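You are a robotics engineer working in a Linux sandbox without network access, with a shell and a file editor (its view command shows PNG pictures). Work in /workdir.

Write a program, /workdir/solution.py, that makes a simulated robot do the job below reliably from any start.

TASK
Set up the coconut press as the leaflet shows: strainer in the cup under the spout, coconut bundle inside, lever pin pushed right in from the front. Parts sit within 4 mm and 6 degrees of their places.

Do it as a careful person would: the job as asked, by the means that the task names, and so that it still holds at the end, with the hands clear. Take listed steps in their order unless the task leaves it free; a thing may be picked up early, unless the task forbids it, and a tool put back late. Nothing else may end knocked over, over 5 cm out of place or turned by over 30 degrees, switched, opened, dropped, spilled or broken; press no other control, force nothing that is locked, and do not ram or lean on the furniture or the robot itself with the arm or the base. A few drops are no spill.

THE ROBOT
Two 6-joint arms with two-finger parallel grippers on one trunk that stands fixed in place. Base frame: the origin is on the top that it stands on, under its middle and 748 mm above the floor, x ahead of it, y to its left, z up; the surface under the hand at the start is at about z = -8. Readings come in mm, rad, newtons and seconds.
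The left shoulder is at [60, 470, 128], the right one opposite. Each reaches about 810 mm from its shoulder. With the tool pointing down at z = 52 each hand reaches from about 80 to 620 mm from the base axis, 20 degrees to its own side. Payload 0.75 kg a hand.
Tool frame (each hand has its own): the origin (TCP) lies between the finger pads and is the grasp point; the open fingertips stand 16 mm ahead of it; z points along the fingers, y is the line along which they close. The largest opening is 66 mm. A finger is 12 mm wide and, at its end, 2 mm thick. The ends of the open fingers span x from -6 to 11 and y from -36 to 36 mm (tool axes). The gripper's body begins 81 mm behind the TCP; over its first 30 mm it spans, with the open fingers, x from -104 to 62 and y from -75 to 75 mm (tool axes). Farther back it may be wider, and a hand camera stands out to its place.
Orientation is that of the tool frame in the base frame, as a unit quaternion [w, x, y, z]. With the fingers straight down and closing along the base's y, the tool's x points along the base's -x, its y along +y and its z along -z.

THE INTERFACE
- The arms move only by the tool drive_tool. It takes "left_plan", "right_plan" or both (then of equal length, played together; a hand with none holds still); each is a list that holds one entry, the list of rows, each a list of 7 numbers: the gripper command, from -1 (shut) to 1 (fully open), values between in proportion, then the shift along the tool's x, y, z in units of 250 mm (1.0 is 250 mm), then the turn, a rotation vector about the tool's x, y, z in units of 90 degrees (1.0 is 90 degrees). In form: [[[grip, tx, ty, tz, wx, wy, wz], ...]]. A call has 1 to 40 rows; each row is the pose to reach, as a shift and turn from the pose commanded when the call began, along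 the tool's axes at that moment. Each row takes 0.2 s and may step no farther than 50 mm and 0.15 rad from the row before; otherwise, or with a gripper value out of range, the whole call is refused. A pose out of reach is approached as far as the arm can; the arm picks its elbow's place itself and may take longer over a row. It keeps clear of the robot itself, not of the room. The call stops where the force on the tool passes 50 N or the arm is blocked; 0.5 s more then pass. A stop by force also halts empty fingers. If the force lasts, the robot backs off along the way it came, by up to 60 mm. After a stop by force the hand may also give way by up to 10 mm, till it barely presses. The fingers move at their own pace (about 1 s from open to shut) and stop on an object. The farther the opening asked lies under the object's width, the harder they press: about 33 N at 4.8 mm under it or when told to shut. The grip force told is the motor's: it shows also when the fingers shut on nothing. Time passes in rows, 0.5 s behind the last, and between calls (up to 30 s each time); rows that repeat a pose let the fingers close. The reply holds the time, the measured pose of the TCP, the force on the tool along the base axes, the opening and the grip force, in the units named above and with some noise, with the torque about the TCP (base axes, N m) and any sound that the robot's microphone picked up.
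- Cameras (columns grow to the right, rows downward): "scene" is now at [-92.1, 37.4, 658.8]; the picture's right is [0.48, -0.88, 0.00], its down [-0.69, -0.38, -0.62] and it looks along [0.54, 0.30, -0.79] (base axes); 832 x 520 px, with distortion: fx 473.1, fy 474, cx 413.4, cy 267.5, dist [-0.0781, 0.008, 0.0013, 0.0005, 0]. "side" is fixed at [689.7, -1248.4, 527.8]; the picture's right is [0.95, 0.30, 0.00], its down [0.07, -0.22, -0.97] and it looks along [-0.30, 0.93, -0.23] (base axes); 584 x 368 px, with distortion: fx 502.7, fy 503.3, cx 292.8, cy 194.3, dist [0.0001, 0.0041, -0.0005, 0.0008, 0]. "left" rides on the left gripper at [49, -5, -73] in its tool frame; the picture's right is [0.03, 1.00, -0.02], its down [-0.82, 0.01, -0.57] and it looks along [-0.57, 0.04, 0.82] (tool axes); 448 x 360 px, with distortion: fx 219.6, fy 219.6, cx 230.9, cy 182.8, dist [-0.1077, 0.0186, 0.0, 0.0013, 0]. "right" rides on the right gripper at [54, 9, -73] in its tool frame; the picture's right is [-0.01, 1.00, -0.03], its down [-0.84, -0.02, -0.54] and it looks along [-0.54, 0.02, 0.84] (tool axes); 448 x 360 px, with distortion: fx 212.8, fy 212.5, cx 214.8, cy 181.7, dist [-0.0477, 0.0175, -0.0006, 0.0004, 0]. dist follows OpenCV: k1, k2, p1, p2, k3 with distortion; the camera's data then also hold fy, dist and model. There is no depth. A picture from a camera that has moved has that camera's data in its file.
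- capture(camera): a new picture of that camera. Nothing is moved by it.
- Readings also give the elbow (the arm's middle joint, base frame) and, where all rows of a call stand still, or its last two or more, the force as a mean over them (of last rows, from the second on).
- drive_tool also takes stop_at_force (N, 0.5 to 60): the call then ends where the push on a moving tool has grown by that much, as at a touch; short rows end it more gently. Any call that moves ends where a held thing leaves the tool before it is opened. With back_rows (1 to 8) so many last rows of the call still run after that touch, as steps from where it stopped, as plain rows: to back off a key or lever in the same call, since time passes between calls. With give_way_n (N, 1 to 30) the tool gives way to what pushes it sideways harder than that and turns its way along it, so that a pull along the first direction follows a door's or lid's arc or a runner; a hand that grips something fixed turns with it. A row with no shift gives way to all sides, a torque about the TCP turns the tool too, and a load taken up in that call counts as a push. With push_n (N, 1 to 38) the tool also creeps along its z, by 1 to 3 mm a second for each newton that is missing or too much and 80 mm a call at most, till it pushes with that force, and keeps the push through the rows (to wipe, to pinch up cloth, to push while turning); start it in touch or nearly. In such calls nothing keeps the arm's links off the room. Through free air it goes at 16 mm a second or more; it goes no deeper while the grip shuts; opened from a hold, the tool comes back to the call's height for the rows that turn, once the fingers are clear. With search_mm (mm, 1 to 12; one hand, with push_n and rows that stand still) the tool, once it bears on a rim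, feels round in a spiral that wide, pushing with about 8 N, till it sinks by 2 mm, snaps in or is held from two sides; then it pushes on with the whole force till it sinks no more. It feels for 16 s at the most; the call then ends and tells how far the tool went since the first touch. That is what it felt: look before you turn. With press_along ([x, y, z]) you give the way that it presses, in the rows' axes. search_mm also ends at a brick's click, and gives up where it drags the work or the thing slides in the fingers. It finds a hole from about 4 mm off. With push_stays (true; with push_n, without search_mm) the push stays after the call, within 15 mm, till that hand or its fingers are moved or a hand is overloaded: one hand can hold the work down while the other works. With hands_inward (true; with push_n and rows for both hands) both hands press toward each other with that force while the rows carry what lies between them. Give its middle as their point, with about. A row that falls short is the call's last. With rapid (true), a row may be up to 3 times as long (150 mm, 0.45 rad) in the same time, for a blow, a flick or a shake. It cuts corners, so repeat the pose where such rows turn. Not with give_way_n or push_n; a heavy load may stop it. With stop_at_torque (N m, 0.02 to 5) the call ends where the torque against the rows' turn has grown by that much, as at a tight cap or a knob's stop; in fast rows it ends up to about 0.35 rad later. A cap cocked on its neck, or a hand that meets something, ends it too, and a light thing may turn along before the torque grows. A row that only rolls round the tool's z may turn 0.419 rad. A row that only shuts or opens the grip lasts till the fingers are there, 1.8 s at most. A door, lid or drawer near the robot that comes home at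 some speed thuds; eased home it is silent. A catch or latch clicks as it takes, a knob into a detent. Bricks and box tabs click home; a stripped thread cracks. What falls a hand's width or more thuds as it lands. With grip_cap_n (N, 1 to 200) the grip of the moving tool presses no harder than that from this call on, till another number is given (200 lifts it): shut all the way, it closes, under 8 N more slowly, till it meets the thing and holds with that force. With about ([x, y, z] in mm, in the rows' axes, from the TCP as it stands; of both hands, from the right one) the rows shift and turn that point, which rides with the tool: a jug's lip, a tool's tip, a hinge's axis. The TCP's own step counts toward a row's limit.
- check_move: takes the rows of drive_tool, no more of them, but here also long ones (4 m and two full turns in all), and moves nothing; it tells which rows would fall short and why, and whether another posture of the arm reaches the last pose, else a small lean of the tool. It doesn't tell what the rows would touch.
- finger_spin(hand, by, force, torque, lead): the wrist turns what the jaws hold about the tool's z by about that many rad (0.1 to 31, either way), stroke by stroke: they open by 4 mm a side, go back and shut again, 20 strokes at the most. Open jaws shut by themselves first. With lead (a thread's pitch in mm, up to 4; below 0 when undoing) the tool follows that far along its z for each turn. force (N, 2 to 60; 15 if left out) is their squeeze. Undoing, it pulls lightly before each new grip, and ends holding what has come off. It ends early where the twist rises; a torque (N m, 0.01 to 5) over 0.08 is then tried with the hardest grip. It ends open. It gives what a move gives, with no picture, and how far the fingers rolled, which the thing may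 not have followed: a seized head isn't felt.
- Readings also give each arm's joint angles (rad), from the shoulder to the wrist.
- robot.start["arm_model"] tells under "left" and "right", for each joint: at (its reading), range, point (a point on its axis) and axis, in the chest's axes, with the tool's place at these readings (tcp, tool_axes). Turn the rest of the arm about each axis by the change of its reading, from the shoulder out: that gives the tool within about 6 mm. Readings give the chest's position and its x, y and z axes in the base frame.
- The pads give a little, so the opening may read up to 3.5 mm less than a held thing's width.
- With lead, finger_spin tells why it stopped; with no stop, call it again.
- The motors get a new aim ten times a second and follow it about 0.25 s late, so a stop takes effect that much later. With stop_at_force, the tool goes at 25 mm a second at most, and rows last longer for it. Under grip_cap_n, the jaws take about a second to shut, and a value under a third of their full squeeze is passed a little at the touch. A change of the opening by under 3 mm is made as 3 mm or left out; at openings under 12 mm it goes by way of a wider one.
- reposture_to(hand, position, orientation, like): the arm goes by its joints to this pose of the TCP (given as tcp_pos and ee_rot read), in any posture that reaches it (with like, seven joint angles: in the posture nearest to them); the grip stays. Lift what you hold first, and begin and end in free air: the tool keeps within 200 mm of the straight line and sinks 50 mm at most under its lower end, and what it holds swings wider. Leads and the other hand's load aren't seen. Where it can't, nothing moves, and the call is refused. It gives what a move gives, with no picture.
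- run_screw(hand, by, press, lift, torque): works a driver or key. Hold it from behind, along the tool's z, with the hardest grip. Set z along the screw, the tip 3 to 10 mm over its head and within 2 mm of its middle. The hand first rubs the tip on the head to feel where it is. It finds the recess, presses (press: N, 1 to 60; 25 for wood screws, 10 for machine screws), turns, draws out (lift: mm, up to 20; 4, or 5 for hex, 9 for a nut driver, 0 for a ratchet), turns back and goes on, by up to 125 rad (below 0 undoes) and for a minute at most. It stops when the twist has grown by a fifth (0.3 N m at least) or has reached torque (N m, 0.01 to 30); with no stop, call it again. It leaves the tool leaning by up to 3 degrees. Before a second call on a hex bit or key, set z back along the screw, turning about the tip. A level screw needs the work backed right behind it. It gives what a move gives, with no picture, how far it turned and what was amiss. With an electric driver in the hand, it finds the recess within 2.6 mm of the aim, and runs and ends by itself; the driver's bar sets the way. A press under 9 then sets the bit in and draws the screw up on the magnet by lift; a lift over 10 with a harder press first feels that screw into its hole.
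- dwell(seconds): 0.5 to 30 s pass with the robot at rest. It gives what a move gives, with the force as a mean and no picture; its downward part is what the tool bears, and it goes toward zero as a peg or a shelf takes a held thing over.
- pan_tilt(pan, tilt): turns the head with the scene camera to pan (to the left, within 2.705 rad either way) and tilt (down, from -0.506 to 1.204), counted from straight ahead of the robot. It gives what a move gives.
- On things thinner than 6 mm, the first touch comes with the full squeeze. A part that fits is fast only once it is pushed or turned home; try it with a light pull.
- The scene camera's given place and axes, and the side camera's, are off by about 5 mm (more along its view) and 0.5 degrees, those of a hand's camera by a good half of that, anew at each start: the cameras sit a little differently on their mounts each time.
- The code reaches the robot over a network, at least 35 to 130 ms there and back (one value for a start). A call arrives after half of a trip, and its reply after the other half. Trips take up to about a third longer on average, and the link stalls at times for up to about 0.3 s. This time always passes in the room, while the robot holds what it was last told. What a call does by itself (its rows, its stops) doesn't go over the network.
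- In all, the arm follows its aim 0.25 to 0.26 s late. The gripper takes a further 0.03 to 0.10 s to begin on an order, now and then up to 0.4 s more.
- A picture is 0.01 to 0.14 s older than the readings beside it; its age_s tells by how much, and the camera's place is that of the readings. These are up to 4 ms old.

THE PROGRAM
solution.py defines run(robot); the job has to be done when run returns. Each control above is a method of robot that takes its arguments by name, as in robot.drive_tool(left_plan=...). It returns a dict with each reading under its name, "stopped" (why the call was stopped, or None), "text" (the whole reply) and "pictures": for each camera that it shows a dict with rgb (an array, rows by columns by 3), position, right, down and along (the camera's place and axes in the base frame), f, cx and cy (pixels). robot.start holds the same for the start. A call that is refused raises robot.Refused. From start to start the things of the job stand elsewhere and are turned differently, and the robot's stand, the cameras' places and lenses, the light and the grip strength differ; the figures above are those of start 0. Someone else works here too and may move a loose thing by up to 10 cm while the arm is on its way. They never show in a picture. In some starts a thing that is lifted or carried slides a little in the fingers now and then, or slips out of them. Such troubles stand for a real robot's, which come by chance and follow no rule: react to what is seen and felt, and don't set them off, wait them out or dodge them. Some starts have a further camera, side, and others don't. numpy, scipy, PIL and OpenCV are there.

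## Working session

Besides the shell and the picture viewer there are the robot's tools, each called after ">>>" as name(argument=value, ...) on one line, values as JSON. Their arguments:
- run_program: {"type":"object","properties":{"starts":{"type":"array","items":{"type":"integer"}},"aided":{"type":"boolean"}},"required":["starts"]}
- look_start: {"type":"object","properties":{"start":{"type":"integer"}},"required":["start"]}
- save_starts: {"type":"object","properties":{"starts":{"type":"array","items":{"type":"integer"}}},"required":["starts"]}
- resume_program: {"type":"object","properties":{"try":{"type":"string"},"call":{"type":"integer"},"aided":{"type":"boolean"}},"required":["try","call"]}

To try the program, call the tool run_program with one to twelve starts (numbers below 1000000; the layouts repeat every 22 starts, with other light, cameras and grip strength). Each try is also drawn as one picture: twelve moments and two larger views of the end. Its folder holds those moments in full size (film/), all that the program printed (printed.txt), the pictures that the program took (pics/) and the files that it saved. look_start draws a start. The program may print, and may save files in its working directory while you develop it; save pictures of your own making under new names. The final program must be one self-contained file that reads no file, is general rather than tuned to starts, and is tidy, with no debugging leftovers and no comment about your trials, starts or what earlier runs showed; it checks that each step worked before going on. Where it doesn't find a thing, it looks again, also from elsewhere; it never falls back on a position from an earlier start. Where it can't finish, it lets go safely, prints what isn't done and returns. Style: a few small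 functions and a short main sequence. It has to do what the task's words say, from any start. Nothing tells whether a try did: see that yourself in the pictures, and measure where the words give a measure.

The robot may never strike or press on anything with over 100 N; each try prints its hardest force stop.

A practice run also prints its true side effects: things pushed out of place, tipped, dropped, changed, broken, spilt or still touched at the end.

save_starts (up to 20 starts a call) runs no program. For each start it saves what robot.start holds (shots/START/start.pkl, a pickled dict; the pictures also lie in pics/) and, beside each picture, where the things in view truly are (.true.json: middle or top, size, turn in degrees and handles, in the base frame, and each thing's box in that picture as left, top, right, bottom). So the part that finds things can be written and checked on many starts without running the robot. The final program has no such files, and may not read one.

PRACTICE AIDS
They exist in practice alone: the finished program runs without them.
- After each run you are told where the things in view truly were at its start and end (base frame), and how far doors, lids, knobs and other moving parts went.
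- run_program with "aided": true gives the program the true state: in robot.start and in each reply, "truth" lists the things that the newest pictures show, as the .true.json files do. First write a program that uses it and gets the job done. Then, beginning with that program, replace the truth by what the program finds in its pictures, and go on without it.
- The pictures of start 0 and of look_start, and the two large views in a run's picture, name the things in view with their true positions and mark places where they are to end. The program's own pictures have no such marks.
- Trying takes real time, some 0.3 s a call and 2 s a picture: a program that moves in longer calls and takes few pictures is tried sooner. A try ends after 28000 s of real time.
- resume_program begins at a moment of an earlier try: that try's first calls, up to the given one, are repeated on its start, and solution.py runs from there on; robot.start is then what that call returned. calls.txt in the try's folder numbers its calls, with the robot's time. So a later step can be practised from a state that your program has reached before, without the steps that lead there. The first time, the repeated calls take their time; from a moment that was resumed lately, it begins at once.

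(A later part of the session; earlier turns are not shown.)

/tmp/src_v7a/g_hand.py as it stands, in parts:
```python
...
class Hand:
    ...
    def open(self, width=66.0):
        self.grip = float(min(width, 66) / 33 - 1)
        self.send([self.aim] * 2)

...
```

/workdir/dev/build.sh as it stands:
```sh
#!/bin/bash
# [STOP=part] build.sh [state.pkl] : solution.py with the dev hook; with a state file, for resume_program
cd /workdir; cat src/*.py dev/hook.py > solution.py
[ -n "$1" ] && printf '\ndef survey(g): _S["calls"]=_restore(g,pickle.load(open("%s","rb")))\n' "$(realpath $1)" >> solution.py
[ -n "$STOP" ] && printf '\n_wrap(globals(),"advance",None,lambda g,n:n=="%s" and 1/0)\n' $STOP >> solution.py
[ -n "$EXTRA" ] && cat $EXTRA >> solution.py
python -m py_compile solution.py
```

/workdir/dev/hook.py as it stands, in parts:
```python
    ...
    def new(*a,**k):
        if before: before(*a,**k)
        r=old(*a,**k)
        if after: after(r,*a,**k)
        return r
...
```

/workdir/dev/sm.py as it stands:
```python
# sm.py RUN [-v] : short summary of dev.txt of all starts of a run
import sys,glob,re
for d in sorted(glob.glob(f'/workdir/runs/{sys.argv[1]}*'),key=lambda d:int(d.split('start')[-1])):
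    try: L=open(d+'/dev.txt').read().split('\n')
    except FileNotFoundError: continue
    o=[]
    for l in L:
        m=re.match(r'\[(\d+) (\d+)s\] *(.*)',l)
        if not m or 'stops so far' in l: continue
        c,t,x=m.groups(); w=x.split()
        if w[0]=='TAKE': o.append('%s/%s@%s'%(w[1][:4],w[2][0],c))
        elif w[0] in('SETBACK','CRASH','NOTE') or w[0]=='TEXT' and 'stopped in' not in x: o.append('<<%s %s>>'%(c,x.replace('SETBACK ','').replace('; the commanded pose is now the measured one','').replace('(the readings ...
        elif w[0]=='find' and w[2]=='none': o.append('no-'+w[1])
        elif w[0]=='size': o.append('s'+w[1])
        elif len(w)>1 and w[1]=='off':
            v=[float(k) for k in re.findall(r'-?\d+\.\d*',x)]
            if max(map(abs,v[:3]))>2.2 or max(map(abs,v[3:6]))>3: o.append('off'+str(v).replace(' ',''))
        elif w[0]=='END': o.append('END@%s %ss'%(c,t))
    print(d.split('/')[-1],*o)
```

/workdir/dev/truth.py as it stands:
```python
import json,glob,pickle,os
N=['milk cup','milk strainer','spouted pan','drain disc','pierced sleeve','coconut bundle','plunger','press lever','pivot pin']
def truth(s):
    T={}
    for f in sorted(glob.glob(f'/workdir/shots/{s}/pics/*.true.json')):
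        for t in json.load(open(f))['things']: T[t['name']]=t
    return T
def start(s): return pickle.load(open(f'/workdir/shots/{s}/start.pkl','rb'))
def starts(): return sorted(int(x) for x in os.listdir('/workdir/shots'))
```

```bash
cd /workdir; cat src/k_job.py
```

```text
# ---------------------------------------------------------------- the job

PECKS = {None: [(0, 0), (0, 0), (1.3, 0), (-1.3, 0), (0, 1.3), (0, -1.3), *itertools.product((1.6, -1.6), repeat=2)],
         "lever": [(0, 0), (1, 0), (-1, 0), (0, 0), (2, 0), (-2, 0)]}
LAST_PUSH = {"lever": (-4, 6), "pin": (-2, 4)}  # from where to where, along the part, it is pushed home
# How far a part may have given way in the fingers, as far as one picture tells.
GIVE = {None: (2, 0.5, 2, 1.5, 4, 1.5), "pin": (2, 0.5, 2, 6, 4, 1.5), "lever": (0.6, 0.5, 2, 0, 4, 1.5), "bundle": (0.6, 0.5, 2)}


def check_part(rig, name, views, spread):
    """Measures a part that should lie where it is known to."""
    freedom = {"bundle": (1, 1, 0, 0, 0, 0), "lever": (1.5, 1, 1, 0, 1, 1)}.get(name, (1, 1, 1, 1, 1, name not in ROUND))
    thing, support = track(rig.things[name], views, np.multiply(spread, freedom), rig.others(name))
    if support < SURE * (0.7 if name == "bundle" else 1):
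        rig.lose(name)
        raise Setback(f"the {name} is not where it should be")
    rig.things[name] = thing


def withdraw(hand, width):
    hand.open(width)
    back = -hand.tool[:3, 2]
    hand.creep(shift(*25 * back) @ hand.tool, back, 9)
    hand.follow([hand.joints_near(shift(*15 * back) @ hand.tool)])
    hand.open()


def let_go(rig, hand):
    name = hand.holds
    rig.things[name], hand.holds, hand.load = hand.held, None, None
    withdraw(hand, opening(rig, name, PARTS[name].slack))


def check_load(rig, hand):
    """Measures how the part lies in the fingers; returns the picture."""
    name, view = hand.holds, rig.look(hand.side)
    pivot = hand.tool @ shift(*PAD) @ turn(y=-heading(hand.load.pose[::2, 0]))
    held, support = track(hand.held, [view], GIVE.get(name, GIVE[None]), rig.others(), pivot)
    width, seen = PARTS[name].width * rig.size, support > 0.6 * SURE
    if hand.width < 0.8 * width - 1 or (width < 6 and not seen):
        let_go(rig, hand)
        rig.lose(name)
        raise Setback(f"the {name} is not in the fingers")
    if seen:
        hand.load = held.at(inv(hand.tool) @ held.pose)
    view.robot_solids.append(hand.held)
    return view


def check_mouth(rig, name, view):
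    goal = goal_of(rig, name)
    check_press(rig, [view], focus=carry(goal.pose, lead_of(rig, name)) + goal.depth * goal.way)


def reach_round(rig, name, move):
    """Brings the open fingers round a part, looking twice on the way."""
    def grasp():
        return rig.things[name].pose @ move.twist @ move.grip

    hand = move.hand
    rig.failed_grasps.append((hand, grasp()))
    travel(hand, grasp() @ shift(z=-50))
    hand.open()
    check_part(rig, name, [rig.look(hand.side)], (2.5, 2.5, 1.2, 0, 0, 1.5))
    hand.open(opening(rig, name))
    hand.follow([hand.joints_near(grasp() @ shift(z=-25))], 12)
    hand.settle(grasp() @ shift(z=-25), grasp()[:3, 2], 0.8)
    check_part(rig, name, [rig.look(hand.side)], (1, 1, 0.5, 0, 0, 0.5))
    if hand.creep(grasp(), grasp()[:3, 2], 6) > 3:
        withdraw(hand, opening(rig, name))
        raise Setback(f"the fingers don't get round the {name}")
    rig.failed_grasps.pop()


def take(rig, name, move):
    hand = move.hand
    rig.rest(but=hand)
    if name == "lever" and move.goal.on_press:  # it will hide the cheeks, so these are sighted first
        travel(hand, shift(z=move.goal.depth + 12) @ move.goal.pose @ move.spin @ move.grip)
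        check_mouth(rig, name, rig.look(hand.side))
    try:
        reach_round(rig, name, move)
    except Setback:
        rig.lose(name)
        raise
    ways_out = [goal_of(rig, name).way] if entered(rig, name) else [UP, unit(UP - hand.tool[:3, 2]), -hand.tool[:3, 2]]
    thing = rig.things.pop(name)
    hand.holds, hand.load = name, thing.at(inv(hand.tool) @ thing.pose @ move.twist)
    hand.shut(PARTS[name].force)
    lifts = [hand.joints_near(shift(*45 * way) @ hand.tool) for way in ways_out]
    hand.follow([max(lifts, key=lambda lift: min(12, *clearance(hand, lift, hand.width, rig.obstacles(), hand.load)))], 10)
    check_load(rig, hand)


class Insertion:
    """Brings the part that a hand holds along the last stretch to its goal."""

    def __init__(self, hand, goal, spin):
        self.rig, self.hand, self.name, self.goal, self.spin = hand.rig, hand, hand.holds, goal, spin
        self.lead = lead_of(self.rig, self.name)
        self.short, self.home = LAST_PUSH.get(self.name, (0, 0)) if goal.on_press else (0, 0)

    def pose(self, back, aside=(0, 0)):
        sideways, way = self.goal.pose[:3, 1], self.goal.way
        return shift(*back * way + np.array(aside) @ [sideways, np.cross(sideways, way)]) @ self.goal.pose @ shift(self.short) @ self.spin

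    def tool(self, back, aside=(0, 0)):
        return self.pose(back, aside) @ inv(self.hand.load.pose)

    def sight(self):
        """Measures the part and, unless it hides it, its place."""
        view = check_load(self.rig, self.hand)
        if self.goal.on_press and self.name != "lever":
            check_mouth(self.rig, self.name, view)
            self.goal = goal_of(self.rig, self.name)

    def lag(self, back):
        return (carry(self.hand.held.pose, self.lead) - carry(self.pose(back), self.lead)) @ self.goal.way

    def ease_in(self, aside):
        """Whether the part goes in; one that is held up may give way in the fingers, so it is looked at too."""
        self.sight()
        self.hand.settle(self.tool(self.goal.depth + 4, aside), self.goal.way, 0.45, carry(self.hand.load.pose, self.lead))
        for back in (self.goal.depth - 9, 0) if self.short else (0,):
            left = self.hand.creep(self.tool(back, aside), -self.goal.way)
            check_load(self.rig, self.hand)
            if self.goal.on_press and (left > 3.2 or self.lag(back) > 4.5):
                return False
        if self.short:
            along = self.goal.pose[:3, 0]
            left = self.hand.creep(shift(*(self.home - self.short) * along) @ self.tool(0, aside), along, 3, force=36)
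            if self.name == "lever":  # the push swings it aside
                self.hand.settle(shift(*(self.home - self.short - left - 0.7) * along) @ self.tool(0, np.multiply(aside, 0.5)), UP, 0.6)
        return True

    def run(self):
        """Whether the part has gone in; where it is held up, it is tried again a little to the side."""
        travel(self.hand, self.tool(self.goal.depth + 25))
        self.sight()
        self.hand.settle(self.tool(self.goal.depth + 12), self.goal.way, 1.3)
        for aside in PECKS.get(self.name, PECKS[None]):
            if self.ease_in(aside):
                return True
            self.hand.creep(shift(*-self.goal.way * self.lag(self.goal.depth + 8)) @ self.hand.tool, self.goal.way, 9)
        self.hand.follow([self.hand.joints_near(self.tool(self.goal.depth + 25))], 10)
        return False


def fits_in_hand(rig, hand, goal):
    """The effort of bringing what the hand holds to a goal, and the easiest of its like poses there."""
    if goal.on_press and hand.holds == "lever" and hand.width > abs(hand.load.pose[1, 1:3]).round() @ (22, 28) * rig.size + 0.7:
        return np.inf, None
    return delivery(rig, hand.holds, hand.load, hand, inv(hand.load.pose), goal)


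def put(rig, hand, goal):
    name = hand.holds
    awkward, spin = fits_in_hand(rig, hand, goal)
    if np.isinf(awkward):
        raise Setback(f"the {name} can't be brought in as it is held")
    if not Insertion(hand, goal, spin).run():
        set_down(rig, hand)
        if before := dict(itertools.pairwise(reversed(PARTS))).get(name):
            rig.lose(before)
        raise Setback(f"the {name} is held up short of its place")
    let_go(rig, hand)
    if goal.on_press:
        check_seat(rig, name, [rig.look(hand.side)] if hand.tool[2, 2] < -0.6 else look_at(rig, goal.pose[:3, 3]))
    else:
        rig.things[name] = rig.things[name].at(goal.pose)
        check_part(rig, name, [rig.look(hand.side)], (2.5, 2.5, 0, 0, 0, 1.5))


def check_seat(rig, name, views):
    """Measures a part that was just put in, and what it went onto."""
    if name in ("bundle", "lever"):
        rig.things[name] = rig.things[name].at(seat_of(rig, name))
    hosts = {PARTS[name].host} & {"pan", "sleeve"}
    check_press(rig, views, but=[name, *hosts])
    for host in hosts:
        check_part(rig, host, views, (1, 1, 0.3, 0, 0, 1.5))
    check_part(rig, name, views, {"pin": (2, 1, 1, 15, 1, 1), "lever": (0, 2, 0.3, 0, 0, 1.5)}.get(name, [1.5] * 6))
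    if seated(rig, name) and name not in ("bundle", "lever", "pin"):
        thing = rig.things[name]
        rig.things[name] = thing.at(shift(*thing.place[:2], seat_of(rig, name)[2, 3]) @ turn(z=heading(thing.pose[:, 0])))
        check_part(rig, name, views, (1, 1, 0, 0, 0, 0.5))


def off_centre(rig, name):
    return (rig.things[name].place - rig.things["press"].place) * [1, 1, 0]


def centre_bundle(rig):
    """The bundle may land against the sleeve's wall; the sleeve is slid within its play to push it back."""
    for _ in range(2):
        sleeve, off = rig.things["sleeve"], off_centre(rig, "bundle")
        if norm(off) < 3 and norm(off_centre(rig, "sleeve")) < 2.4:
            return
        slide = shift(*-1.1 * unit(off) * (norm(off - off_centre(rig, "sleeve")) > 2) - off_centre(rig, "sleeve"))
        move = plan(rig, "sleeve", sleeve, Goal(sleeve.pose, UP, 0, True))
        if hand := move.hand:
            reach_round(rig, "sleeve", move)
            sleeve = rig.things["sleeve"] = sleeve.at(slide @ rig.things["sleeve"].pose)
            try:
                hand.shut(PARTS["sleeve"].force)
                hand.settle(sleeve.pose @ move.twist @ move.grip, UP, 0.6)
            finally:
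                withdraw(hand, opening(rig, "sleeve"))
            check_seat(rig, "bundle", [rig.look(hand.side)])


def set_down(rig, hand):
    """Puts what the hand holds onto a free spot of the table: upright or, failing that, as it hangs."""
    held = hand.held
    spots = list(itertools.islice(free_spots(rig, hand.holds, held.place), 30))
    hanging = turn(z=-heading(held.pose[:, 0])) @ shift(*-held.place[:2], -held.hull[:, 2].min()) @ held.pose
    for spot in spots + [spot._replace(pose=spot.pose @ shift(z=rig.table - spot.pose[2, 3]) @ hanging) for spot in spots]:
        if fits_in_hand(rig, hand, spot)[0] < 8:
            return put(rig, hand, spot)
    raise Setback(f"there is no room to put the {hand.holds} down")


def missing(rig):
    return [name for name in PARTS if not seated(rig, name)]


def advance(rig, name):
    """One step toward getting a part into its place."""
    if hand := next((hand for hand in rig.hands.values() if hand.holds), None):
        check_load(rig, hand)
        if hand.holds == name and np.isfinite(fits_in_hand(rig, hand, goal_of(rig, name))[0]):
            put(rig, hand, goal_of(rig, name))
        else:
            set_down(rig, hand)
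    elif name not in rig.things:
        search(rig, name)
    else:
        move = next_move(rig, name)
        take(rig, name, move)
        put(rig, move.hand, goal_of(rig, name) if move.goal.on_press else move.goal)
    if name == "bundle" and seated(rig, name):
        centre_bundle(rig)


def persist(step, done, tries):
    """Repeats a step until it is done."""
    for _ in range(tries):
        if not done():
            try:
                step()
            except Setback as setback:
                print("Setback:", setback)
    return done()


def clear_hands(rig):
    for hand in rig.hands.values():
        if hand.holds:
            set_down(rig, hand)
    rig.rest()


def run(robot):
    rig = Rig(robot)
    if persist(lambda: survey(rig), lambda: "press" in rig.things, 3):
        persist(lambda: advance(rig, missing(rig)[0]), lambda: not missing(rig), 45)
    persist(lambda: clear_hands(rig), lambda: all(rig.resting(hand) for hand in rig.hands.values()), 3)
    if undone := missing(rig):
        print("Not done: these parts are not in their places:", ", ".join(undone))
```

```bash
cd /workdir; ls runs/032_start145 | grep -v '^state\|^sweep'; ls runs/032_start145/film runs/032_start145/pics | head -30; cat runs/032_start145/printed.txt; ls runs/00[1-6]*/ | head -60; df -h /workdir | tail -1
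```

```text
calls.txt
dev.txt
film
film.png
fits.pkl
pics
printed.txt
solution.py
runs/032_start145/film:
00_0s.png
01_30s.png
02_65s.png
03_126s.png
04_179s.png
05_221s.png
06_314s.png
07_416s.png
08_571s.png
09_706s.png
10_915s.png
11_924s.png

runs/032_start145/pics:
000_left.json
000_left.png
000_right.json
000_right.png
000_scene.json
000_scene.png
000_side.json
000_side.png
002_left.json
002_left.png
005_left.json
005_left.png
007_left.json
007_left.png
011_left.json
Setback: the cup is not where it should be
runs/002_start8/:
pics

runs/004_start0/:
calls.txt
film
film.png
log.pkl
pics
printed.txt
solution.py

runs/005_start0/:
calls.txt
film
film.png
log.pkl
pics
printed.txt
solution.py

runs/006_start3/:
calls.txt
film
film.png
log.pkl
pics
printed.txt
solution.py
/dev/vda        252G  7.1G   75G   9% /
```

```bash
cd /workdir; dev/build.sh; wc -l solution.py
```

```text
1762 solution.py
```

>>> run_program(starts=[176,177,180,183,184,185,188], aided=true)

```text
start 176: the program ran to its end; ended at 887 s after 627 calls; force stops 0; side effects: none; picture: runs/033_start176/film.png
truly, at the start (base frame, mm): milk cup middle [89.0, 266.0, 15.0], turned 96.0 degrees; milk strainer middle [214.0, 499.0, 4.0], turned 137.0 degrees; spouted pan middle [343.0, 471.0, 3.0], turned -63.0 degrees; drain disc middle [416.0, 352.0, -2.0], turned 73.0 degrees; pierced sleeve middle [509.0, 522.0, 27.0], turned 22.0 degrees; coconut bundle middle [224.0, -92.0, 11.0], turned -103.0 degrees; plunger middle [444.0, -93.0, 18.0], turned -55.0 degrees; press lever middle [193.0, 161.0, 5.0], turned -79.0 degrees; pivot pin middle [335.0, -13.0, 1.0], turned -73.0 degrees; powder drawer middle [290.0, -349.0, 15.0], turned -97.0 degrees; clamp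 plate middle [481.0, -475.0, 8.0], turned -84.0 degrees; plate rest middle [481.0, -475.0, -2.0], turned -84.0 degrees; spacer middle [291.0, -254.0, 6.0], turned -92.0 degrees; picture leaflet middle [604.0, 221.0, 123.0], turned -83.0 degrees; copper hopper middle [475.0, -249.0, 21.0], turned -99.0 degrees; wing nut middle [297.0, -202.0, 4.0], turned -46.0 degrees
truly, at the end (base frame, mm): milk cup middle [329.0, 254.0, 35.0], turned 146.0 degrees; milk strainer middle [329.0, 255.0, 57.0], turned 68.0 degrees; spouted pan middle [335.0, 184.0, 88.0], turned -85.0 degrees; drain disc middle [337.0, 165.0, 87.0], turned 36.0 degrees; pierced sleeve middle [336.0, 166.0, 116.0], turned -156.0 degrees; coconut bundle middle [334.0, 168.0, 111.0], turned -25.0 degrees; plunger middle [336.0, 166.0, 156.0], turned 92.0 degrees; press lever middle [337.0, 184.0, 194.0], turned -85.0 degrees; pivot pin middle [338.0, 71.0, 194.0], turned -84.0 degrees; powder drawer middle [290.0, -349.0, 15.0], turned -97.0 degrees; woven tray middle [135.0, 748.0, 5.0], turned -85.0 degrees; drip plate middle [388.0, 723.0, 1.0], turned -86.0 degrees; coffee cup middle [310.0, 860.0, 27.0], turned -61.0 degrees; clamp plate middle [481.0, -475.0, 8.0], turned -84.0 degrees; plate rest middle [481.0, -475.0, -2.0], turned -84.0 degrees; spacer middle [291.0, -254.0, 6.0], turned -92.0 degrees
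Setback: the strainer is not where it should be
Setback: the left arm was stopped: stopped in row 7 (left hand): the held thing left the tool; the commanded pose is now the measured one
Setback: the pan is not in the fingers

start 177: the program ran to its end; ended at 1632 s after 877 calls; force stops 0; side effects: none; picture: runs/033_start177/film.png
truly, at the start (base frame, mm): milk cup middle [118.0, 324.0, 17.0], turned 44.0 degrees; milk strainer middle [215.0, 410.0, 6.0], turned -67.0 degrees; spouted pan middle [327.0, 410.0, 5.0], turned -100.0 degrees; drain disc middle [463.0, 511.0, 0.0], turned -84.0 degrees; pierced sleeve middle [368.0, 304.0, 30.0], turned 173.0 degrees; coconut bundle middle [328.0, -55.0, 13.0], turned -74.0 degrees; plunger middle [411.0, 99.0, 21.0], turned -83.0 degrees; press lever middle [210.0, 107.0, 8.0], turned -85.0 degrees; pivot pin middle [336.0, -136.0, 3.0], turned -99.0 degrees; powder drawer middle [277.0, -393.0, 16.0], turned -79.0 degrees; washing-up liquid middle [435.0, -269.0, 95.0], turned 175.0 degrees; copper hopper middle [450.0, -375.0, 24.0], turned -48.0 degrees; clamp plate middle [468.0, -504.0, 9.0], turned -86.0 degrees; plate rest middle [468.0, -504.0, 0.0], turned -86.0 degrees; wing nut middle [339.0, -261.0, 4.0], turned -135.0 degrees; picture leaflet middle [568.0, 171.0, 123.0], turned -86.0 degrees
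truly, at the end (base frame, mm): milk cup middle [291.0, 230.0, 39.0], turned -147.0 degrees; milk strainer middle [292.0, 230.0, 62.0], turned -16.0 degrees; spouted pan middle [297.0, 155.0, 94.0], turned -86.0 degrees; drain disc middle [299.0, 135.0, 93.0], turned 128.0 degrees; pierced sleeve middle [300.0, 134.0, 123.0], turned 73.0 degrees; coconut bundle middle [298.0, 134.0, 118.0], turned 89.0 degrees; plunger middle [299.0, 133.0, 164.0], turned -79.0 degrees; press lever middle [297.0, 157.0, 205.0], turned -86.0 degrees; pivot pin middle [298.0, 39.0, 205.0], turned -85.0 degrees; drip plate middle [301.0, 670.0, 2.0], turned -107.0 degrees; powder drawer middle [277.0, -393.0, 16.0], turned -79.0 degrees; woven tray middle [109.0, 712.0, 6.0], turned -83.0 degrees; coffee cup middle [273.0, 822.0, 27.0], turned -51.0 degrees; copper hopper middle [450.0, -375.0, 24.0], turned -48.0 degrees; clamp plate middle [468.0, -504.0, 9.0], turned -86.0 degrees; washing-up liquid middle [435.0, -269.0, 95.0], turned 175.0 degrees
Setback: the strainer is not where it should be
Setback: the sleeve is not where it should be
Setback: the sleeve is not to be seen
Setback: the sleeve is not to be seen
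Setback: the sleeve is not to be seen
Setback: the sleeve is not to be seen

start 180: the program ran to its end; ended at 864 s after 621 calls; force stops 0; side effects: none; picture: runs/033_start180/film.png
truly, at the start (base frame, mm): milk cup middle [168.0, 338.0, 22.0], turned -88.0 degrees; milk strainer middle [324.0, 493.0, 10.0], turned -126.0 degrees; spouted pan middle [334.0, 382.0, 9.0], turned -105.0 degrees; drain disc middle [451.0, 93.0, 4.0], turned 77.0 degrees; pierced sleeve middle [437.0, 217.0, 35.0], turned -128.0 degrees; coconut bundle middle [290.0, -64.0, 18.0], turned -78.0 degrees; plunger middle [470.0, 400.0, 25.0], turned 71.0 degrees; press lever middle [245.0, 149.0, 12.0], turned -95.0 degrees; pivot pin middle [368.0, -99.0, 7.0], turned -92.0 degrees; powder drawer middle [249.0, -379.0, 22.0], turned -77.0 degrees; clamp plate middle [423.0, -562.0, 14.0], turned -111.0 degrees; plate rest middle [423.0, -562.0, 4.0], turned -111.0 degrees; copper hopper middle [468.0, -325.0, 25.0], turned -110.0 degrees; spacer middle [171.0, -297.0, 13.0], turned -138.0 degrees; spacer middle [274.0, -239.0, 13.0], turned -133.0 degrees; picture leaflet middle [601.0, -552.0, 128.0], turned -91.0 degrees
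truly, at the end (base frame, mm): milk cup middle [332.0, 230.0, 44.0], turned -161.0 degrees; milk strainer middle [332.0, 229.0, 67.0], turned 113.0 degrees; spouted pan middle [331.0, 153.0, 100.0], turned -91.0 degrees; drain disc middle [331.0, 133.0, 99.0], turned 175.0 degrees; pierced sleeve middle [332.0, 134.0, 130.0], turned 159.0 degrees; coconut bundle middle [330.0, 131.0, 125.0], turned -7.0 degrees; plunger middle [332.0, 135.0, 172.0], turned 24.0 degrees; press lever middle [331.0, 156.0, 213.0], turned -91.0 degrees; pivot pin middle [322.0, 35.0, 213.0], turned -90.0 degrees; powder drawer middle [249.0, -379.0, 22.0], turned -77.0 degrees; woven tray middle [192.0, 736.0, 11.0], turned -91.0 degrees; clamp plate middle [423.0, -562.0, 14.0], turned -111.0 degrees; plate rest middle [423.0, -562.0, 4.0], turned -111.0 degrees; drip plate middle [426.0, 685.0, 6.0], turned -55.0 degrees; coffee cup middle [393.0, 818.0, 34.0], turned -80.0 degrees; spacer middle [171.0, -297.0, 13.0], turned -138.0 degrees

start 183: the program ran to its end; ended at 915 s after 646 calls; force stops 0; side effects: none; picture: runs/033_start183/film.png
truly, at the start (base frame, mm): milk cup middle [252.0, 308.0, 14.0], turned -103.0 degrees; milk strainer middle [170.0, 367.0, 2.0], turned -140.0 degrees; spouted pan middle [376.0, 394.0, 1.0], turned -96.0 degrees; drain disc middle [382.0, 275.0, -4.0], turned -44.0 degrees; pierced sleeve middle [515.0, 457.0, 27.0], turned -30.0 degrees; coconut bundle middle [172.0, -86.0, 10.0], turned -98.0 degrees; plunger middle [346.0, -113.0, 17.0], turned 101.0 degrees; press lever middle [275.0, 115.0, 4.0], turned -93.0 degrees; pivot pin middle [455.0, -145.0, 0.0], turned -72.0 degrees; powder drawer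 middle [253.0, -409.0, 14.0], turned -112.0 degrees; copper hopper middle [432.0, -425.0, 20.0], turned -55.0 degrees; clamp plate middle [416.0, -566.0, 7.0], turned -96.0 degrees; plate rest middle [416.0, -566.0, -3.0], turned -96.0 degrees; wing nut middle [283.0, -304.0, 1.0], turned -136.0 degrees; wing nut middle [359.0, -281.0, 1.0], turned -89.0 degrees; picture leaflet middle [570.0, -614.0, 120.0], turned -96.0 degrees
truly, at the end (base frame, mm): milk cup middle [375.0, 187.0, 35.0], turned 161.0 degrees; milk strainer middle [375.0, 186.0, 58.0], turned -172.0 degrees; spouted pan middle [368.0, 113.0, 89.0], turned -97.0 degrees; drain disc middle [366.0, 93.0, 88.0], turned -93.0 degrees; pierced sleeve middle [366.0, 93.0, 119.0], turned -80.0 degrees; coconut bundle middle [363.0, 93.0, 113.0], turned -17.0 degrees; plunger middle [366.0, 93.0, 159.0], turned -174.0 degrees; press lever middle [368.0, 115.0, 199.0], turned -97.0 degrees; pivot pin middle [346.0, 0.0, 199.0], turned -96.0 degrees; woven tray middle [288.0, 719.0, 3.0], turned -99.0 degrees; powder drawer middle [253.0, -409.0, 14.0], turned -112.0 degrees; clamp plate middle [416.0, -566.0, 7.0], turned -96.0 degrees; copper hopper middle [432.0, -425.0, 20.0], turned -55.0 degrees; plate rest middle [416.0, -566.0, -3.0], turned -96.0 degrees; wing nut middle [283.0, -304.0, 1.0], turned -136.0 degrees; drip plate middle [478.0, 655.0, -2.0], turned -81.0 degrees
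Setback: the disc is not where it should be
Setback: the left arm was stopped: stopped in row 7 (left hand): the held thing left the tool; the commanded pose is now the measured one
Setback: the lever is not in the fingers

start 184: the program ran to its end; ended at 680 s after 447 calls; force stops 0; side effects: none; picture: runs/033_start184/film.png
truly, at the start (base frame, mm): milk cup middle [92.0, 329.0, 18.0], turned 134.0 degrees; milk strainer middle [214.0, 469.0, 6.0], turned -90.0 degrees; spouted pan middle [336.0, 341.0, 5.0], turned -110.0 degrees; drain disc middle [345.0, 514.0, 0.0], turned 0.0 degrees; pierced sleeve middle [39.0, -122.0, 30.0], turned -161.0 degrees; coconut bundle middle [210.0, -87.0, 14.0], turned -110.0 degrees; plunger middle [471.0, 401.0, 21.0], turned -125.0 degrees; press lever middle [126.0, 105.0, 8.0], turned -92.0 degrees; pivot pin middle [308.0, -73.0, 4.0], turned -60.0 degrees; powder drawer middle [266.0, -375.0, 17.0], turned -88.0 degrees; clamp plate middle [438.0, -530.0, 10.0], turned -87.0 degrees; plate rest middle [438.0, -530.0, 0.0], turned -87.0 degrees; spacer middle [185.0, -330.0, 9.0], turned -100.0 degrees; copper hopper middle [456.0, -319.0, 25.0], turned -53.0 degrees; wing nut middle [249.0, -271.0, 6.0], turned -95.0 degrees; picture leaflet middle [598.0, -551.0, 121.0], turned -87.0 degrees
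truly, at the end (base frame, mm): milk cup middle [271.0, 205.0, 38.0], turned -88.0 degrees; milk strainer middle [271.0, 206.0, 61.0], turned -147.0 degrees; spouted pan middle [276.0, 131.0, 93.0], turned -87.0 degrees; drain disc middle [278.0, 112.0, 92.0], turned -132.0 degrees; pierced sleeve middle [279.0, 112.0, 122.0], turned -144.0 degrees; coconut bundle middle [276.0, 114.0, 116.0], turned -153.0 degrees; plunger middle [278.0, 113.0, 161.0], turned -92.0 degrees; press lever middle [276.0, 134.0, 201.0], turned -87.0 degrees; pivot pin middle [275.0, 18.0, 201.0], turned -86.0 degrees; drip plate middle [315.0, 673.0, 3.0], turned -51.0 degrees; powder drawer middle [266.0, -375.0, 17.0], turned -88.0 degrees; coffee cup middle [286.0, 804.0, 30.0], turned -43.0 degrees; woven tray middle [97.0, 721.0, 8.0], turned -82.0 degrees; clamp plate middle [438.0, -530.0, 10.0], turned -87.0 degrees; spacer middle [185.0, -330.0, 9.0], turned -100.0 degrees; plate rest middle [438.0, -530.0, 0.0], turned -87.0 degrees

start 185: the program ran to its end; ended at 749 s after 521 calls; force stops 0; side effects: none; picture: runs/033_start185/film.png
truly, at the start (base frame, mm): milk cup middle [243.0, 381.0, 21.0], turned -67.0 degrees; milk strainer middle [314.0, 520.0, 9.0], turned -98.0 degrees; spouted pan middle [434.0, 506.0, 8.0], turned -156.0 degrees; drain disc middle [208.0, 553.0, 3.0], turned -159.0 degrees; pierced sleeve middle [503.0, -103.0, 34.0], turned 85.0 degrees; coconut bundle middle [264.0, -61.0, 17.0], turned 29.0 degrees; plunger middle [347.0, 384.0, 24.0], turned -16.0 degrees; press lever middle [200.0, 210.0, 11.0], turned -77.0 degrees; pivot pin middle [393.0, -111.0, 7.0], turned -103.0 degrees; powder drawer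 middle [300.0, -333.0, 20.0], turned -108.0 degrees; washing-up liquid middle [169.0, -268.0, 98.0], turned 47.0 degrees; clamp plate middle [446.0, -489.0, 14.0], turned -94.0 degrees; plate rest middle [446.0, -489.0, 3.0], turned -94.0 degrees; copper hopper middle [450.0, -326.0, 24.0], turned -77.0 degrees; picture leaflet middle [602.0, -529.0, 124.0], turned -94.0 degrees; spacer middle [247.0, -229.0, 12.0], turned -59.0 degrees
truly, at the end (base frame, mm): milk cup middle [369.0, 265.0, 43.0], turned -161.0 degrees; milk strainer middle [369.0, 265.0, 66.0], turned 139.0 degrees; spouted pan middle [364.0, 189.0, 99.0], turned -93.0 degrees; drain disc middle [362.0, 167.0, 98.0], turned 153.0 degrees; pierced sleeve middle [364.0, 167.0, 129.0], turned -177.0 degrees; coconut bundle middle [361.0, 169.0, 124.0], turned 162.0 degrees; plunger middle [363.0, 167.0, 171.0], turned -61.0 degrees; press lever middle [363.0, 190.0, 212.0], turned -93.0 degrees; pivot pin middle [348.0, 70.0, 212.0], turned -92.0 degrees; woven tray middle [250.0, 776.0, 10.0], turned -94.0 degrees; washing-up liquid middle [169.0, -268.0, 98.0], turned 47.0 degrees; powder drawer middle [300.0, -333.0, 20.0], turned -108.0 degrees; clamp plate middle [446.0, -489.0, 14.0], turned -94.0 degrees; plate rest middle [446.0, -489.0, 3.0], turned -94.0 degrees; copper hopper middle [450.0, -326.0, 24.0], turned -77.0 degrees; drip plate middle [475.0, 720.0, 5.0], turned -49.0 degrees
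Setback: the pan is not where it should be

start 188: the program ran to its end; ended at 628 s after 414 calls; force stops 0; side effects: none; picture: runs/033_start188/film.png
truly, at the start (base frame, mm): milk cup middle [235.0, 367.0, 17.0], turned 176.0 degrees; milk strainer middle [265.0, 497.0, 6.0], turned -132.0 degrees; spouted pan middle [406.0, 420.0, 5.0], turned -79.0 degrees; drain disc middle [403.0, 543.0, 0.0], turned 122.0 degrees; pierced sleeve middle [628.0, 467.0, 30.0], turned -89.0 degrees; coconut bundle middle [226.0, -46.0, 13.0], turned 113.0 degrees; plunger middle [335.0, -119.0, 21.0], turned -79.0 degrees; press lever middle [217.0, 167.0, 7.0], turned -89.0 degrees; pivot pin middle [420.0, -83.0, 3.0], turned -128.0 degrees; clamp plate middle [413.0, -485.0, 11.0], turned -94.0 degrees; plate rest middle [413.0, -485.0, 0.0], turned -94.0 degrees; copper hopper middle [398.0, -332.0, 22.0], turned -90.0 degrees; powder drawer middle [209.0, -353.0, 18.0], turned -94.0 degrees; picture leaflet middle [569.0, -527.0, 122.0], turned -94.0 degrees; spacer middle [209.0, -255.0, 8.0], turned -73.0 degrees; wing nut middle [343.0, -237.0, 4.0], turned -129.0 degrees
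truly, at the end (base frame, mm): milk cup middle [341.0, 265.0, 38.0], turned 84.0 degrees; milk strainer middle [341.0, 265.0, 61.0], turned 179.0 degrees; spouted pan middle [337.0, 192.0, 93.0], turned -94.0 degrees; drain disc middle [335.0, 172.0, 92.0], turned -17.0 degrees; pierced sleeve middle [335.0, 171.0, 122.0], turned 103.0 degrees; coconut bundle middle [334.0, 173.0, 117.0], turned 71.0 degrees; plunger middle [334.0, 171.0, 162.0], turned 158.0 degrees; press lever middle [336.0, 193.0, 202.0], turned -94.0 degrees; pivot pin middle [320.0, 77.0, 202.0], turned -94.0 degrees; woven tray middle [227.0, 781.0, 7.0], turned -94.0 degrees; clamp plate middle [413.0, -485.0, 11.0], turned -94.0 degrees; powder drawer middle [209.0, -353.0, 18.0], turned -94.0 degrees; plate rest middle [413.0, -485.0, 0.0], turned -94.0 degrees; copper hopper middle [398.0, -332.0, 22.0], turned -90.0 degrees; drip plate middle [454.0, 740.0, 2.0], turned -89.0 degrees; picture leaflet middle [569.0, -527.0, 122.0], turned -94.0 degrees
```

```bash
cd /workdir; python dev/sm.py 033 | cut -c1-700; grep -h TRUE runs/033*/dev.txt; grep -n 'find\|truth\|SETBACK\|TAKE' runs/033_start177/dev.txt | sed -n 10,60p | cut -c1-160
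```

```text
033_start176 s0.920 cup/l@35 stra/l@74 <<77 strainer is not where it should be>> stra/l@94 pan/l@130 <<144 left arm was stopped: stopped in row 7 (left hand): held thing left tool>> <<151 pan is not in fingers>> pan/l@168 disc/l@207 slee/l@244 bund/l@291 off[2.9,3.3,-0.4,-0.0,0.0,0.0] plun/r@361 plun/l@403 <<450 NOTE peck plunger>> leve/l@473 <<510 NOTE peck lever>> pin/r@544 <<584 NOTE peck pin>> END@625 119s <<627 NOTE BAD bundle worst 4.4 bundle>>
033_start177 s0.970 cup/l@35 stra/l@80 <<83 strainer is not where it should be>> stra/l@98 pan/l@136 disc/l@183 slee/l@232 <<266 NOTE peck sleeve>> bund/r@292 bund/l@334 <<377 sleeve is not where it should be>> no-sleeve no-sleeve no-sleeve no-sleeve <<430 sleeve is not to be seen>> no-sleeve no-sleeve no-sleeve no-sleeve <<484 sleeve is not to be seen>> no-sleeve no-sleeve no-sleeve no-sleeve <<538 sleeve is not to be seen>> no-sleeve no-sleeve no-sleeve no-sleeve <<592 sleeve is not to be seen>> no-sleeve slee/l@609 plun/l@652 leve/l@694 leve/l@743 pin/r@810 END@875 355s <<877 NOTE BAD sleeve worst 2.1 plunger>>
033_start180 s0.985 cup/l@35 stra/l@74 pan/l@121 disc/l@165 slee/l@204 bund/l@249 <<292 NOTE peck bundle>> <<311 NOTE peck bundle>> <<326 NOTE peck bundle>> <<339 NOTE peck bundle>> <<354 NOTE peck bundle>> <<371 NOTE peck bundle>> off[3.1,-1.9,-0.2,0.0,0.0,0.0] plun/l@418 leve/l@462 leve/l@506 pin/r@558 END@619 118s <<621 NOTE OK worst 2.5 bundle>>
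033_start183 s0.957 cup/l@35 stra/l@79 stra/l@116 pan/l@156 disc/l@195 <<201 disc is not where it should be>> disc/l@217 slee/l@249 bund/l@286 plun/r@359 plun/l@393 leve/l@437 <<454 left arm was stopped: stopped in row 7 (left hand): held thing left tool>> <<461 lever is not in fingers>> leve/l@478 leve/l@520 pin/r@585 END@644 141s <<646 NOTE BAD cup strainer pan disc sleeve bundle plunger lever pin worst 10.6 bundle>>
033_start184 s0.949 cup/l@35 stra/l@69 pan/l@106 disc/l@145 slee/l@180 bund/l@229 off[-3.2,-1.5,-0.1,-0.0,-0.0,0.0] plun/l@292 leve/l@332 pin/r@385 END@445 109s <<447 NOTE OK worst 2.4 bundle>>
033_start185 s0.984 cup/l@35 stra/l@76 pan/l@118 <<121 pan is not where it should be>> pan/l@139 disc/l@177 slee/r@224 slee/l@274 bund/l@316 plun/l@356 leve/l@395 pin/r@455 END@519 107s <<521 NOTE OK worst 2.2 bundle>>
033_start188 no-bottle s0.956 cup/l@35 stra/l@69 pan/l@108 disc/l@141 slee/l@185 bund/l@223 plun/l@261 leve/l@302 pin/r@352 END@412 110s <<414 NOTE OK worst 1.7 bundle>>
[627 119s] TRUE cup(1.3,1.1,0.1) stra(0.3,1.2,-0.2) pan(-0.1,0.2,0.3 y-1) disc(-0.4,0.3,0.2) slee(-1.5,-0.6,-0.0) bund(-3.7,-2.4,0.1) plun(-1.5,-0.6,1.4) leve(1.2,2.1,-0.3 y-1) pin(0.3,-0.6,-0.3 y0)
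[877 355s] TRUE cup(-0.4,-0.8,0.1) stra(-0.3,0.2,-0.1) pan(0.3,-0.3,0.1 y-0) disc(0.1,0.2,0.1) slee(1.2,1.2,-0.3 t180) bund(1.0,-0.8,-0.0) plun(2.1,0.1,0.4) leve(-0.6,-0.2,0.1 y-0) pin(-1.0,-0.1,0.1 y1)
[621 118s] TRUE cup(0.2,-1.7,0.3) stra(1.2,-1.7,-0.4) pan(1.0,-0.6,0.1 y1) disc(0.3,-0.1,0.1) slee(-0.8,0.9,-0.0) bund(2.3,-1.0,0.4) plun(-1.8,0.9,0.9) leve(-0.8,-0.7,-0.3 y1) pin(-0.4,1.5,-0.3 y2)
[646 141s] TRUE cup(8.5,-1.3,-3.3) stra(9.5,-1.2,-3.3) pan(8.8,-0.9,-3.9 y-1) disc(8.8,-0.9,-3.9) slee(8.8,-0.9,-3.1) bund(9.1,-3.9,-3.8) plun(8.8,-0.9,-3.1) leve(7.9,-1.1,-4.1 y-1) pin(7.2,-4.0,-4.1 y-0)
[447 109s] TRUE cup(0.0,-1.2,-0.5) stra(-1.0,-1.2,-0.3) pan(1.0,-0.3,0.5 y-0) disc(0.1,0.6,0.4) slee(0.2,1.6,0.6) bund(-2.0,-1.3,-0.2) plun(-0.9,0.7,0.1) leve(-0.9,-0.2,-0.5 y-0) pin(-1.2,-0.0,-0.5 y1)
[521 107s] TRUE cup(-0.3,0.5,0.3) stra(-0.3,0.5,-0.4) pan(-0.4,-0.2,0.1 y0) disc(1.0,-0.9,0.1) slee(0.9,1.1,-0.0) bund(-0.9,-2.0,0.4) plun(1.0,0.1,0.9) leve(-0.1,-1.2,-0.3 y0) pin(-0.2,-1.4,-0.3 y1)
[414 110s] TRUE cup(0.2,-0.1,-0.2) stra(0.2,-0.1,-0.1) pan(-0.5,0.8,0.4 y-0) disc(-0.4,0.1,0.3) slee(0.6,0.2,0.3) bund(-1.3,-0.9,0.5) plun(0.7,-0.8,0.5) leve(-0.2,-0.3,-0.4 y-0) pin(-0.4,-0.8,-0.4 y-0)
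11:[35 41s] find pin [ 313.  -132.9   -0.5] yaw -9 tilt 0 sup 0.53 like 0.10
12:[35 43s] find bottle [ 435.3 -270.2   -7.4] yaw 0 tilt 0 sup 0.57 like 0.08
14:[35 43s] TAKE cup left effort 4.1 seat tilt 24 [-79.  -7. 142.  11.  67.  20.]
36:[80 50s] TAKE strainer left effort 7.2 seat tilt 12 [-19.  -8. 145.  -1.  56.  -3.]
38:[83 50s] SETBACK the strainer is not where it should be
40:[98 53s] find strainer [179.2 319.9  -7.6] yaw -0 tilt 0 sup 0.49 like 0.27
41:[98 53s] truth {'centre': [179.0, 317.0, 6.0], 'yaw': -68.0, 'tilt': 0}
42:[98 54s] TAKE strainer left effort 4.6 seat tilt 0 [-50. -14. 148.   0.  46.  40.]
64:[136 60s] TAKE pan left effort 3.8 seat tilt 0 [-10.   7. 125.   0.  48.  44.]
86:[183 66s] TAKE disc left effort 3.3 seat tilt 0 [  6.  22. 102.   0.  55. -99.]
109:[232 73s] TAKE sleeve left effort 1.2 seat tilt 0 [-23.   7. 115.   0.  58. -23.]
139:[292 81s] TAKE bundle right effort 9.2 [140.   0.] tilt 12 [51. 37. 75. 13. 70. 77.]
162:[334 89s] TAKE bundle left effort 3.8 seat tilt 0 [-79.  32.  81.  -0.  66.  11.]
189:[377 94s] SETBACK the sleeve is not where it should be
191:[393 98s] find sleeve none
192:[393 111s] find sleeve none
193:[430 114s] find sleeve none
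194:[430 144s] find sleeve none
195:[430 144s] SETBACK the sleeve is not to be seen
197:[447 147s] find sleeve none
198:[447 164s] find sleeve none
199:[484 166s] find sleeve none
200:[484 198s] find sleeve none
201:[484 198s] SETBACK the sleeve is not to be seen
203:[501 201s] find sleeve none
204:[501 216s] find sleeve none
205:[538 219s] find sleeve none
206:[538 250s] find sleeve none
207:[538 250s] SETBACK the sleeve is not to be seen
209:[555 254s] find sleeve none
210:[555 268s] find sleeve none
211:[592 271s] find sleeve none
212:[592 302s] find sleeve none
213:[592 302s] SETBACK the sleeve is not to be seen
215:[609 306s] find sleeve [424.  260.9  -9.7] yaw 0 tilt 0 sup 0.43 like 0.29
216:[609 320s] find sleeve none
217:[609 320s] truth {'centre': [235.0, 632.0, 244.0], 'yaw': -162.0, 'tilt': 0}
218:[609 320s] TAKE sleeve left effort 3.0 seat tilt 0 [-33.  23.  90.   0.  67. -33.]
240:[652 327s] TAKE plunger left effort 2.6 seat tilt 0 [-46.  39.  67.  -0.  74.  14.]
263:[694 339s] TAKE lever left effort 15.3 [200.   0.] tilt 21 [-78.  22. 104.  26.  54.  -8.]
278:[743 343s] TAKE lever left effort 2.8 seat tilt 12 [-74.  46.  59.  -4.  63.  17.]
301:[810 349s] TAKE pin right effort 3.4 seat tilt 25 [ 64.  21. 109. -34.  47.  96.]
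```

```bash
cd /workdir; cat dev/lg.sh; sed -n 162,190p runs/033_start177/dev.txt | cut -c1-220; echo; grep -n 'TAKE' runs/033_start176/dev.txt | cut -c1-60
```

```text
#!/bin/bash
# lg.sh RUNDIR from-regex to-regex : compact part of dev.txt
awk "/$2/{f=1} f{print} f&&/$3/{exit}" /workdir/runs/$1/dev.txt | sed -E 's/^\[([0-9]*) [^]]*\] */\1 /; s/ +/ /g; s/fit#/#/; s/-?0\.( |\])/0\1/g; s/\[ /[/; s/ \]/]/' | cut -c1-${W:-120}
[334 89s] TAKE bundle left effort 3.8 seat tilt 0 [-79.  32.  81.  -0.  66.  11.]
[340 89s]   fit#80 bundle 0.46 [-3.3 -0.5 -0.  -0.   0.   0. ]
[340 89s]   TB [140.0, 0.0, 13.0] tilt 0 sleeve [298.0, 135.0, 123.0] mine [138.9   0.8   9.3] [298.3 136.3 120.9]
[344 89s]   settle 2 [ 0.2  0.  -0.8]
[345 89s]   fit#81 bundle 0.41 [ 1.  -0.3  0.   0.  -0.   0. ]
[345 89s]   TB [140.0, 0.0, 13.0] tilt 0 sleeve [298.0, 135.0, 123.0] mine [138.7  -0.3   9.3] [298.3 136.3 120.9]
[349 89s]   creep -1.5 8,12,-27 -4,-10,2 4,-11,5 1,5,-15 F [ 1. -3.  2.]
[350 89s]   shut 47.7 3.6
[352 89s]   fit#82 bundle 0.34 [-0.3  0.6  0.   0.  -0.  -0. ]
[352 89s]   TB [140.0, 2.0, 56.0] tilt 0 sleeve [298.0, 135.0, 123.0] mine [139.6   1.6  50. ] [298.3 136.3 120.9]
[354 92s]   fit#83 bundle 0.38 [-0.3 -0.1  1.2 -0.   0.  -0. ]
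[354 92s]   TB [297.0, 138.0, 206.0] tilt 0 sleeve [298.0, 135.0, 123.0] mine [297.9 138.1 199.7] [298.3 136.3 120.9]
[354 93s]   fit#84 whole 0.59 [-0.2  0.  -0.7  0.   0.   0.2]
[354 93s]   fit#85 whole 0.53 [-0.1 -0.   0.1 -0.  -0.   0. ]
[355 93s]   settle 1 [-1.1  0.1 -2.8]
[356 93s]   fit#86 bundle 0.40 [-0.1 -0.1  0.1 -0.  -0.   0. ]
[356 93s]   TB [296.0, 136.0, 191.0] tilt 0 sleeve [298.0, 135.0, 123.0] mine [297.  136.4 185.9] [298.2 136.4 120.4]
[356 93s]   fit#87 whole 0.59 [ 0.   0.3  0.4 -0.  -0.  -0.1]
[356 93s]   fit#88 whole 0.51 [-0.1  0.  -0.1 -0.   0.  -0. ]
[362 93s]   settle 6 [-0.2 -0.1 -0.6]
[368 93s]   creep -2.0 -2,-1,9 -5,-3,-17 2,-6,23 0,-4,21 -2,-1,-2 -4,1,-33 F [ 5. -7.  2.]
[369 94s]   fit#89 bundle 0.36 [ 0.1  0.  -0.1 -0.   0.   0. ]
[369 94s]   TB [297.0, 136.0, 162.0] tilt 0 sleeve [298.0, 135.0, 123.0] mine [298.1 136.4 156.3] [298.4 136.4 120.7]
[369 94s] bundle tool x [-0.6  0.8 -0. ]
[374 94s]   creep -1.2 -2,3,-23 -0,6,6 -4,11,-15 0,5,12 F [-3.  5. -6.]
[377 94s]   fit#90 whole 0.48 [ 0.3  0.1  0.3 -0.   0.   0.1]
[377 94s]   fit#91 sleeve 0.22 [-0.8 -1.3  0.   0.   0.  -0. ]
[377 94s] SETBACK the sleeve is not where it should be
[393 97s]   fit#92 whole 0.33 [ 0.  -0.1  0.  -0.   0.  -0.3]

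14:[35 43s] TAKE cup left effort 1.6 seat tilt 0 [-81. -15. 
36:[74 50s] TAKE strainer left effort 12.1 [160.   0.] tilt 
42:[94 53s] TAKE strainer left effort 5.3 seat tilt 0 [ -9. 
64:[130 60s] TAKE pan left effort 4.0 seat tilt 0 [  4.   5.
78:[168 66s] TAKE pan left effort 4.0 seat tilt 0 [  5.   6.
100:[207 72s] TAKE disc left effort 3.6 seat tilt 0 [-18.  1
123:[244 77s] TAKE sleeve left effort 1.3 seat tilt 0 [  8. 
145:[291 85s] TAKE bundle left effort 6.4 seat tilt 12 [-70.
186:[361 95s] TAKE plunger right effort 6.1 [220. -20.] tilt
201:[403 100s] TAKE plunger left effort 1.8 seat tilt 0 [-71
232:[473 108s] TAKE lever left effort 2.8 seat tilt 0 [-66. 
261:[544 112s] TAKE pin right effort 3.5 seat tilt 25 [ 68. 
```

```bash
cd /workdir/runs/033_start177; ls pics | grep png | awk -F_ '$1>=350 && $1<=395' | tr '\n' ' '; sed -n 365,378p calls.txt | cut -c1-250; python - <<'E'
from PIL import Image
import glob
fs=[f for f in sorted(glob.glob('pics/*_left.png')) if 353<=int(f[5:8])<=384]
ims=[Image.open(f) for f in fs][:6]
W=Image.new('RGB',(448*3,720))
for i,m in enumerate(ims): W.paste(m,(448*(i%3),360*(i//3)))
W.save('/tmp/a.png'); print(fs)
E
```

```text
351_right.png 355_right.png 363_right.png 371_right.png 378_left.png 383_left.png 390_left.png 392_left.png 394_left.png 365 583.2 s drive_tool
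366 584.3 s drive_tool
367 585.4 s drive_tool
368 586.5 s drive_tool
369 586.6 s capture
370 592.6 s drive_tool
371 593.9 s drive_tool
372 595.2 s drive_tool
373 596.2 s drive_tool
374 597.3 s drive_tool
375 598.3 s drive_tool
376 604.1 s drive_tool
377 604.3 s capture
378 607.3 s drive_tool
['pics/378_left.png', 'pics/383_left.png']
```

View /tmp/a.png

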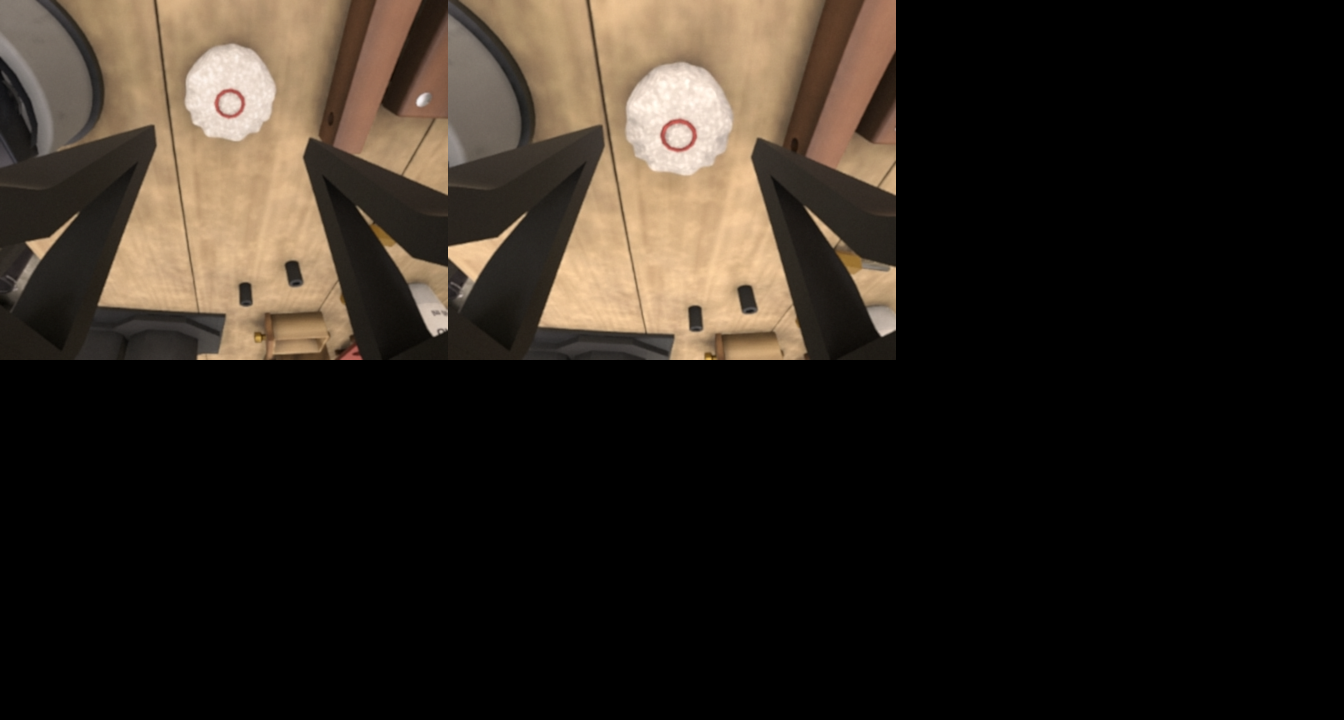

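```bash
cd /workdir/dev; cat vf.py; python vf.py 033_start177 86r 89r 91r 89f 91f
```

```text
# vf.py RUN n1 n2 ... : show fits (append r for raw, b for before, f for full picture)
from load import *
F=fits(sys.argv[1]); T=[]; size=int(os.environ.get('S',380))
for a in sys.argv[2:]:
    f=F[int(a.rstrip('rbf'))]
    for v in f['views']:
        im=overlay(v,[f['before' if 'b' in a else 'after']],others=f['others'],size=size,draw='r' not in a,**(dict(centre=carry(v.pose,[0,0,100]),w=v.rgb.shape[1]) if 'f' in a else {}))
        cv2.putText(im,'%s %s %.2f'%(a,f['names'][-1],f['sup']),(3,14),0,.5,(0,255,255),1); T.append(im)
sheet(T,n=min(len(T),int(os.environ.get('N',3))))
```

```bash
cd /workdir/dev; grep -n "def sheet" -A6 load.py | cut -c1-200
```

```text
6:def sheet(t,f='/tmp/a.png',n=4):
7-    t=list(t)
8-    while len(t)%n: t.append(t[0]*0)
9-    cv2.imwrite(f,np.vstack([np.hstack(t[i:i+n]) for i in range(0,len(t),n)]))
10-from truth import N,truth
11-PARTS9=['cup','strainer','pan','disc','sleeve','bundle','plunger','lever','pin']
12-def true_thing(k,t,size):
```

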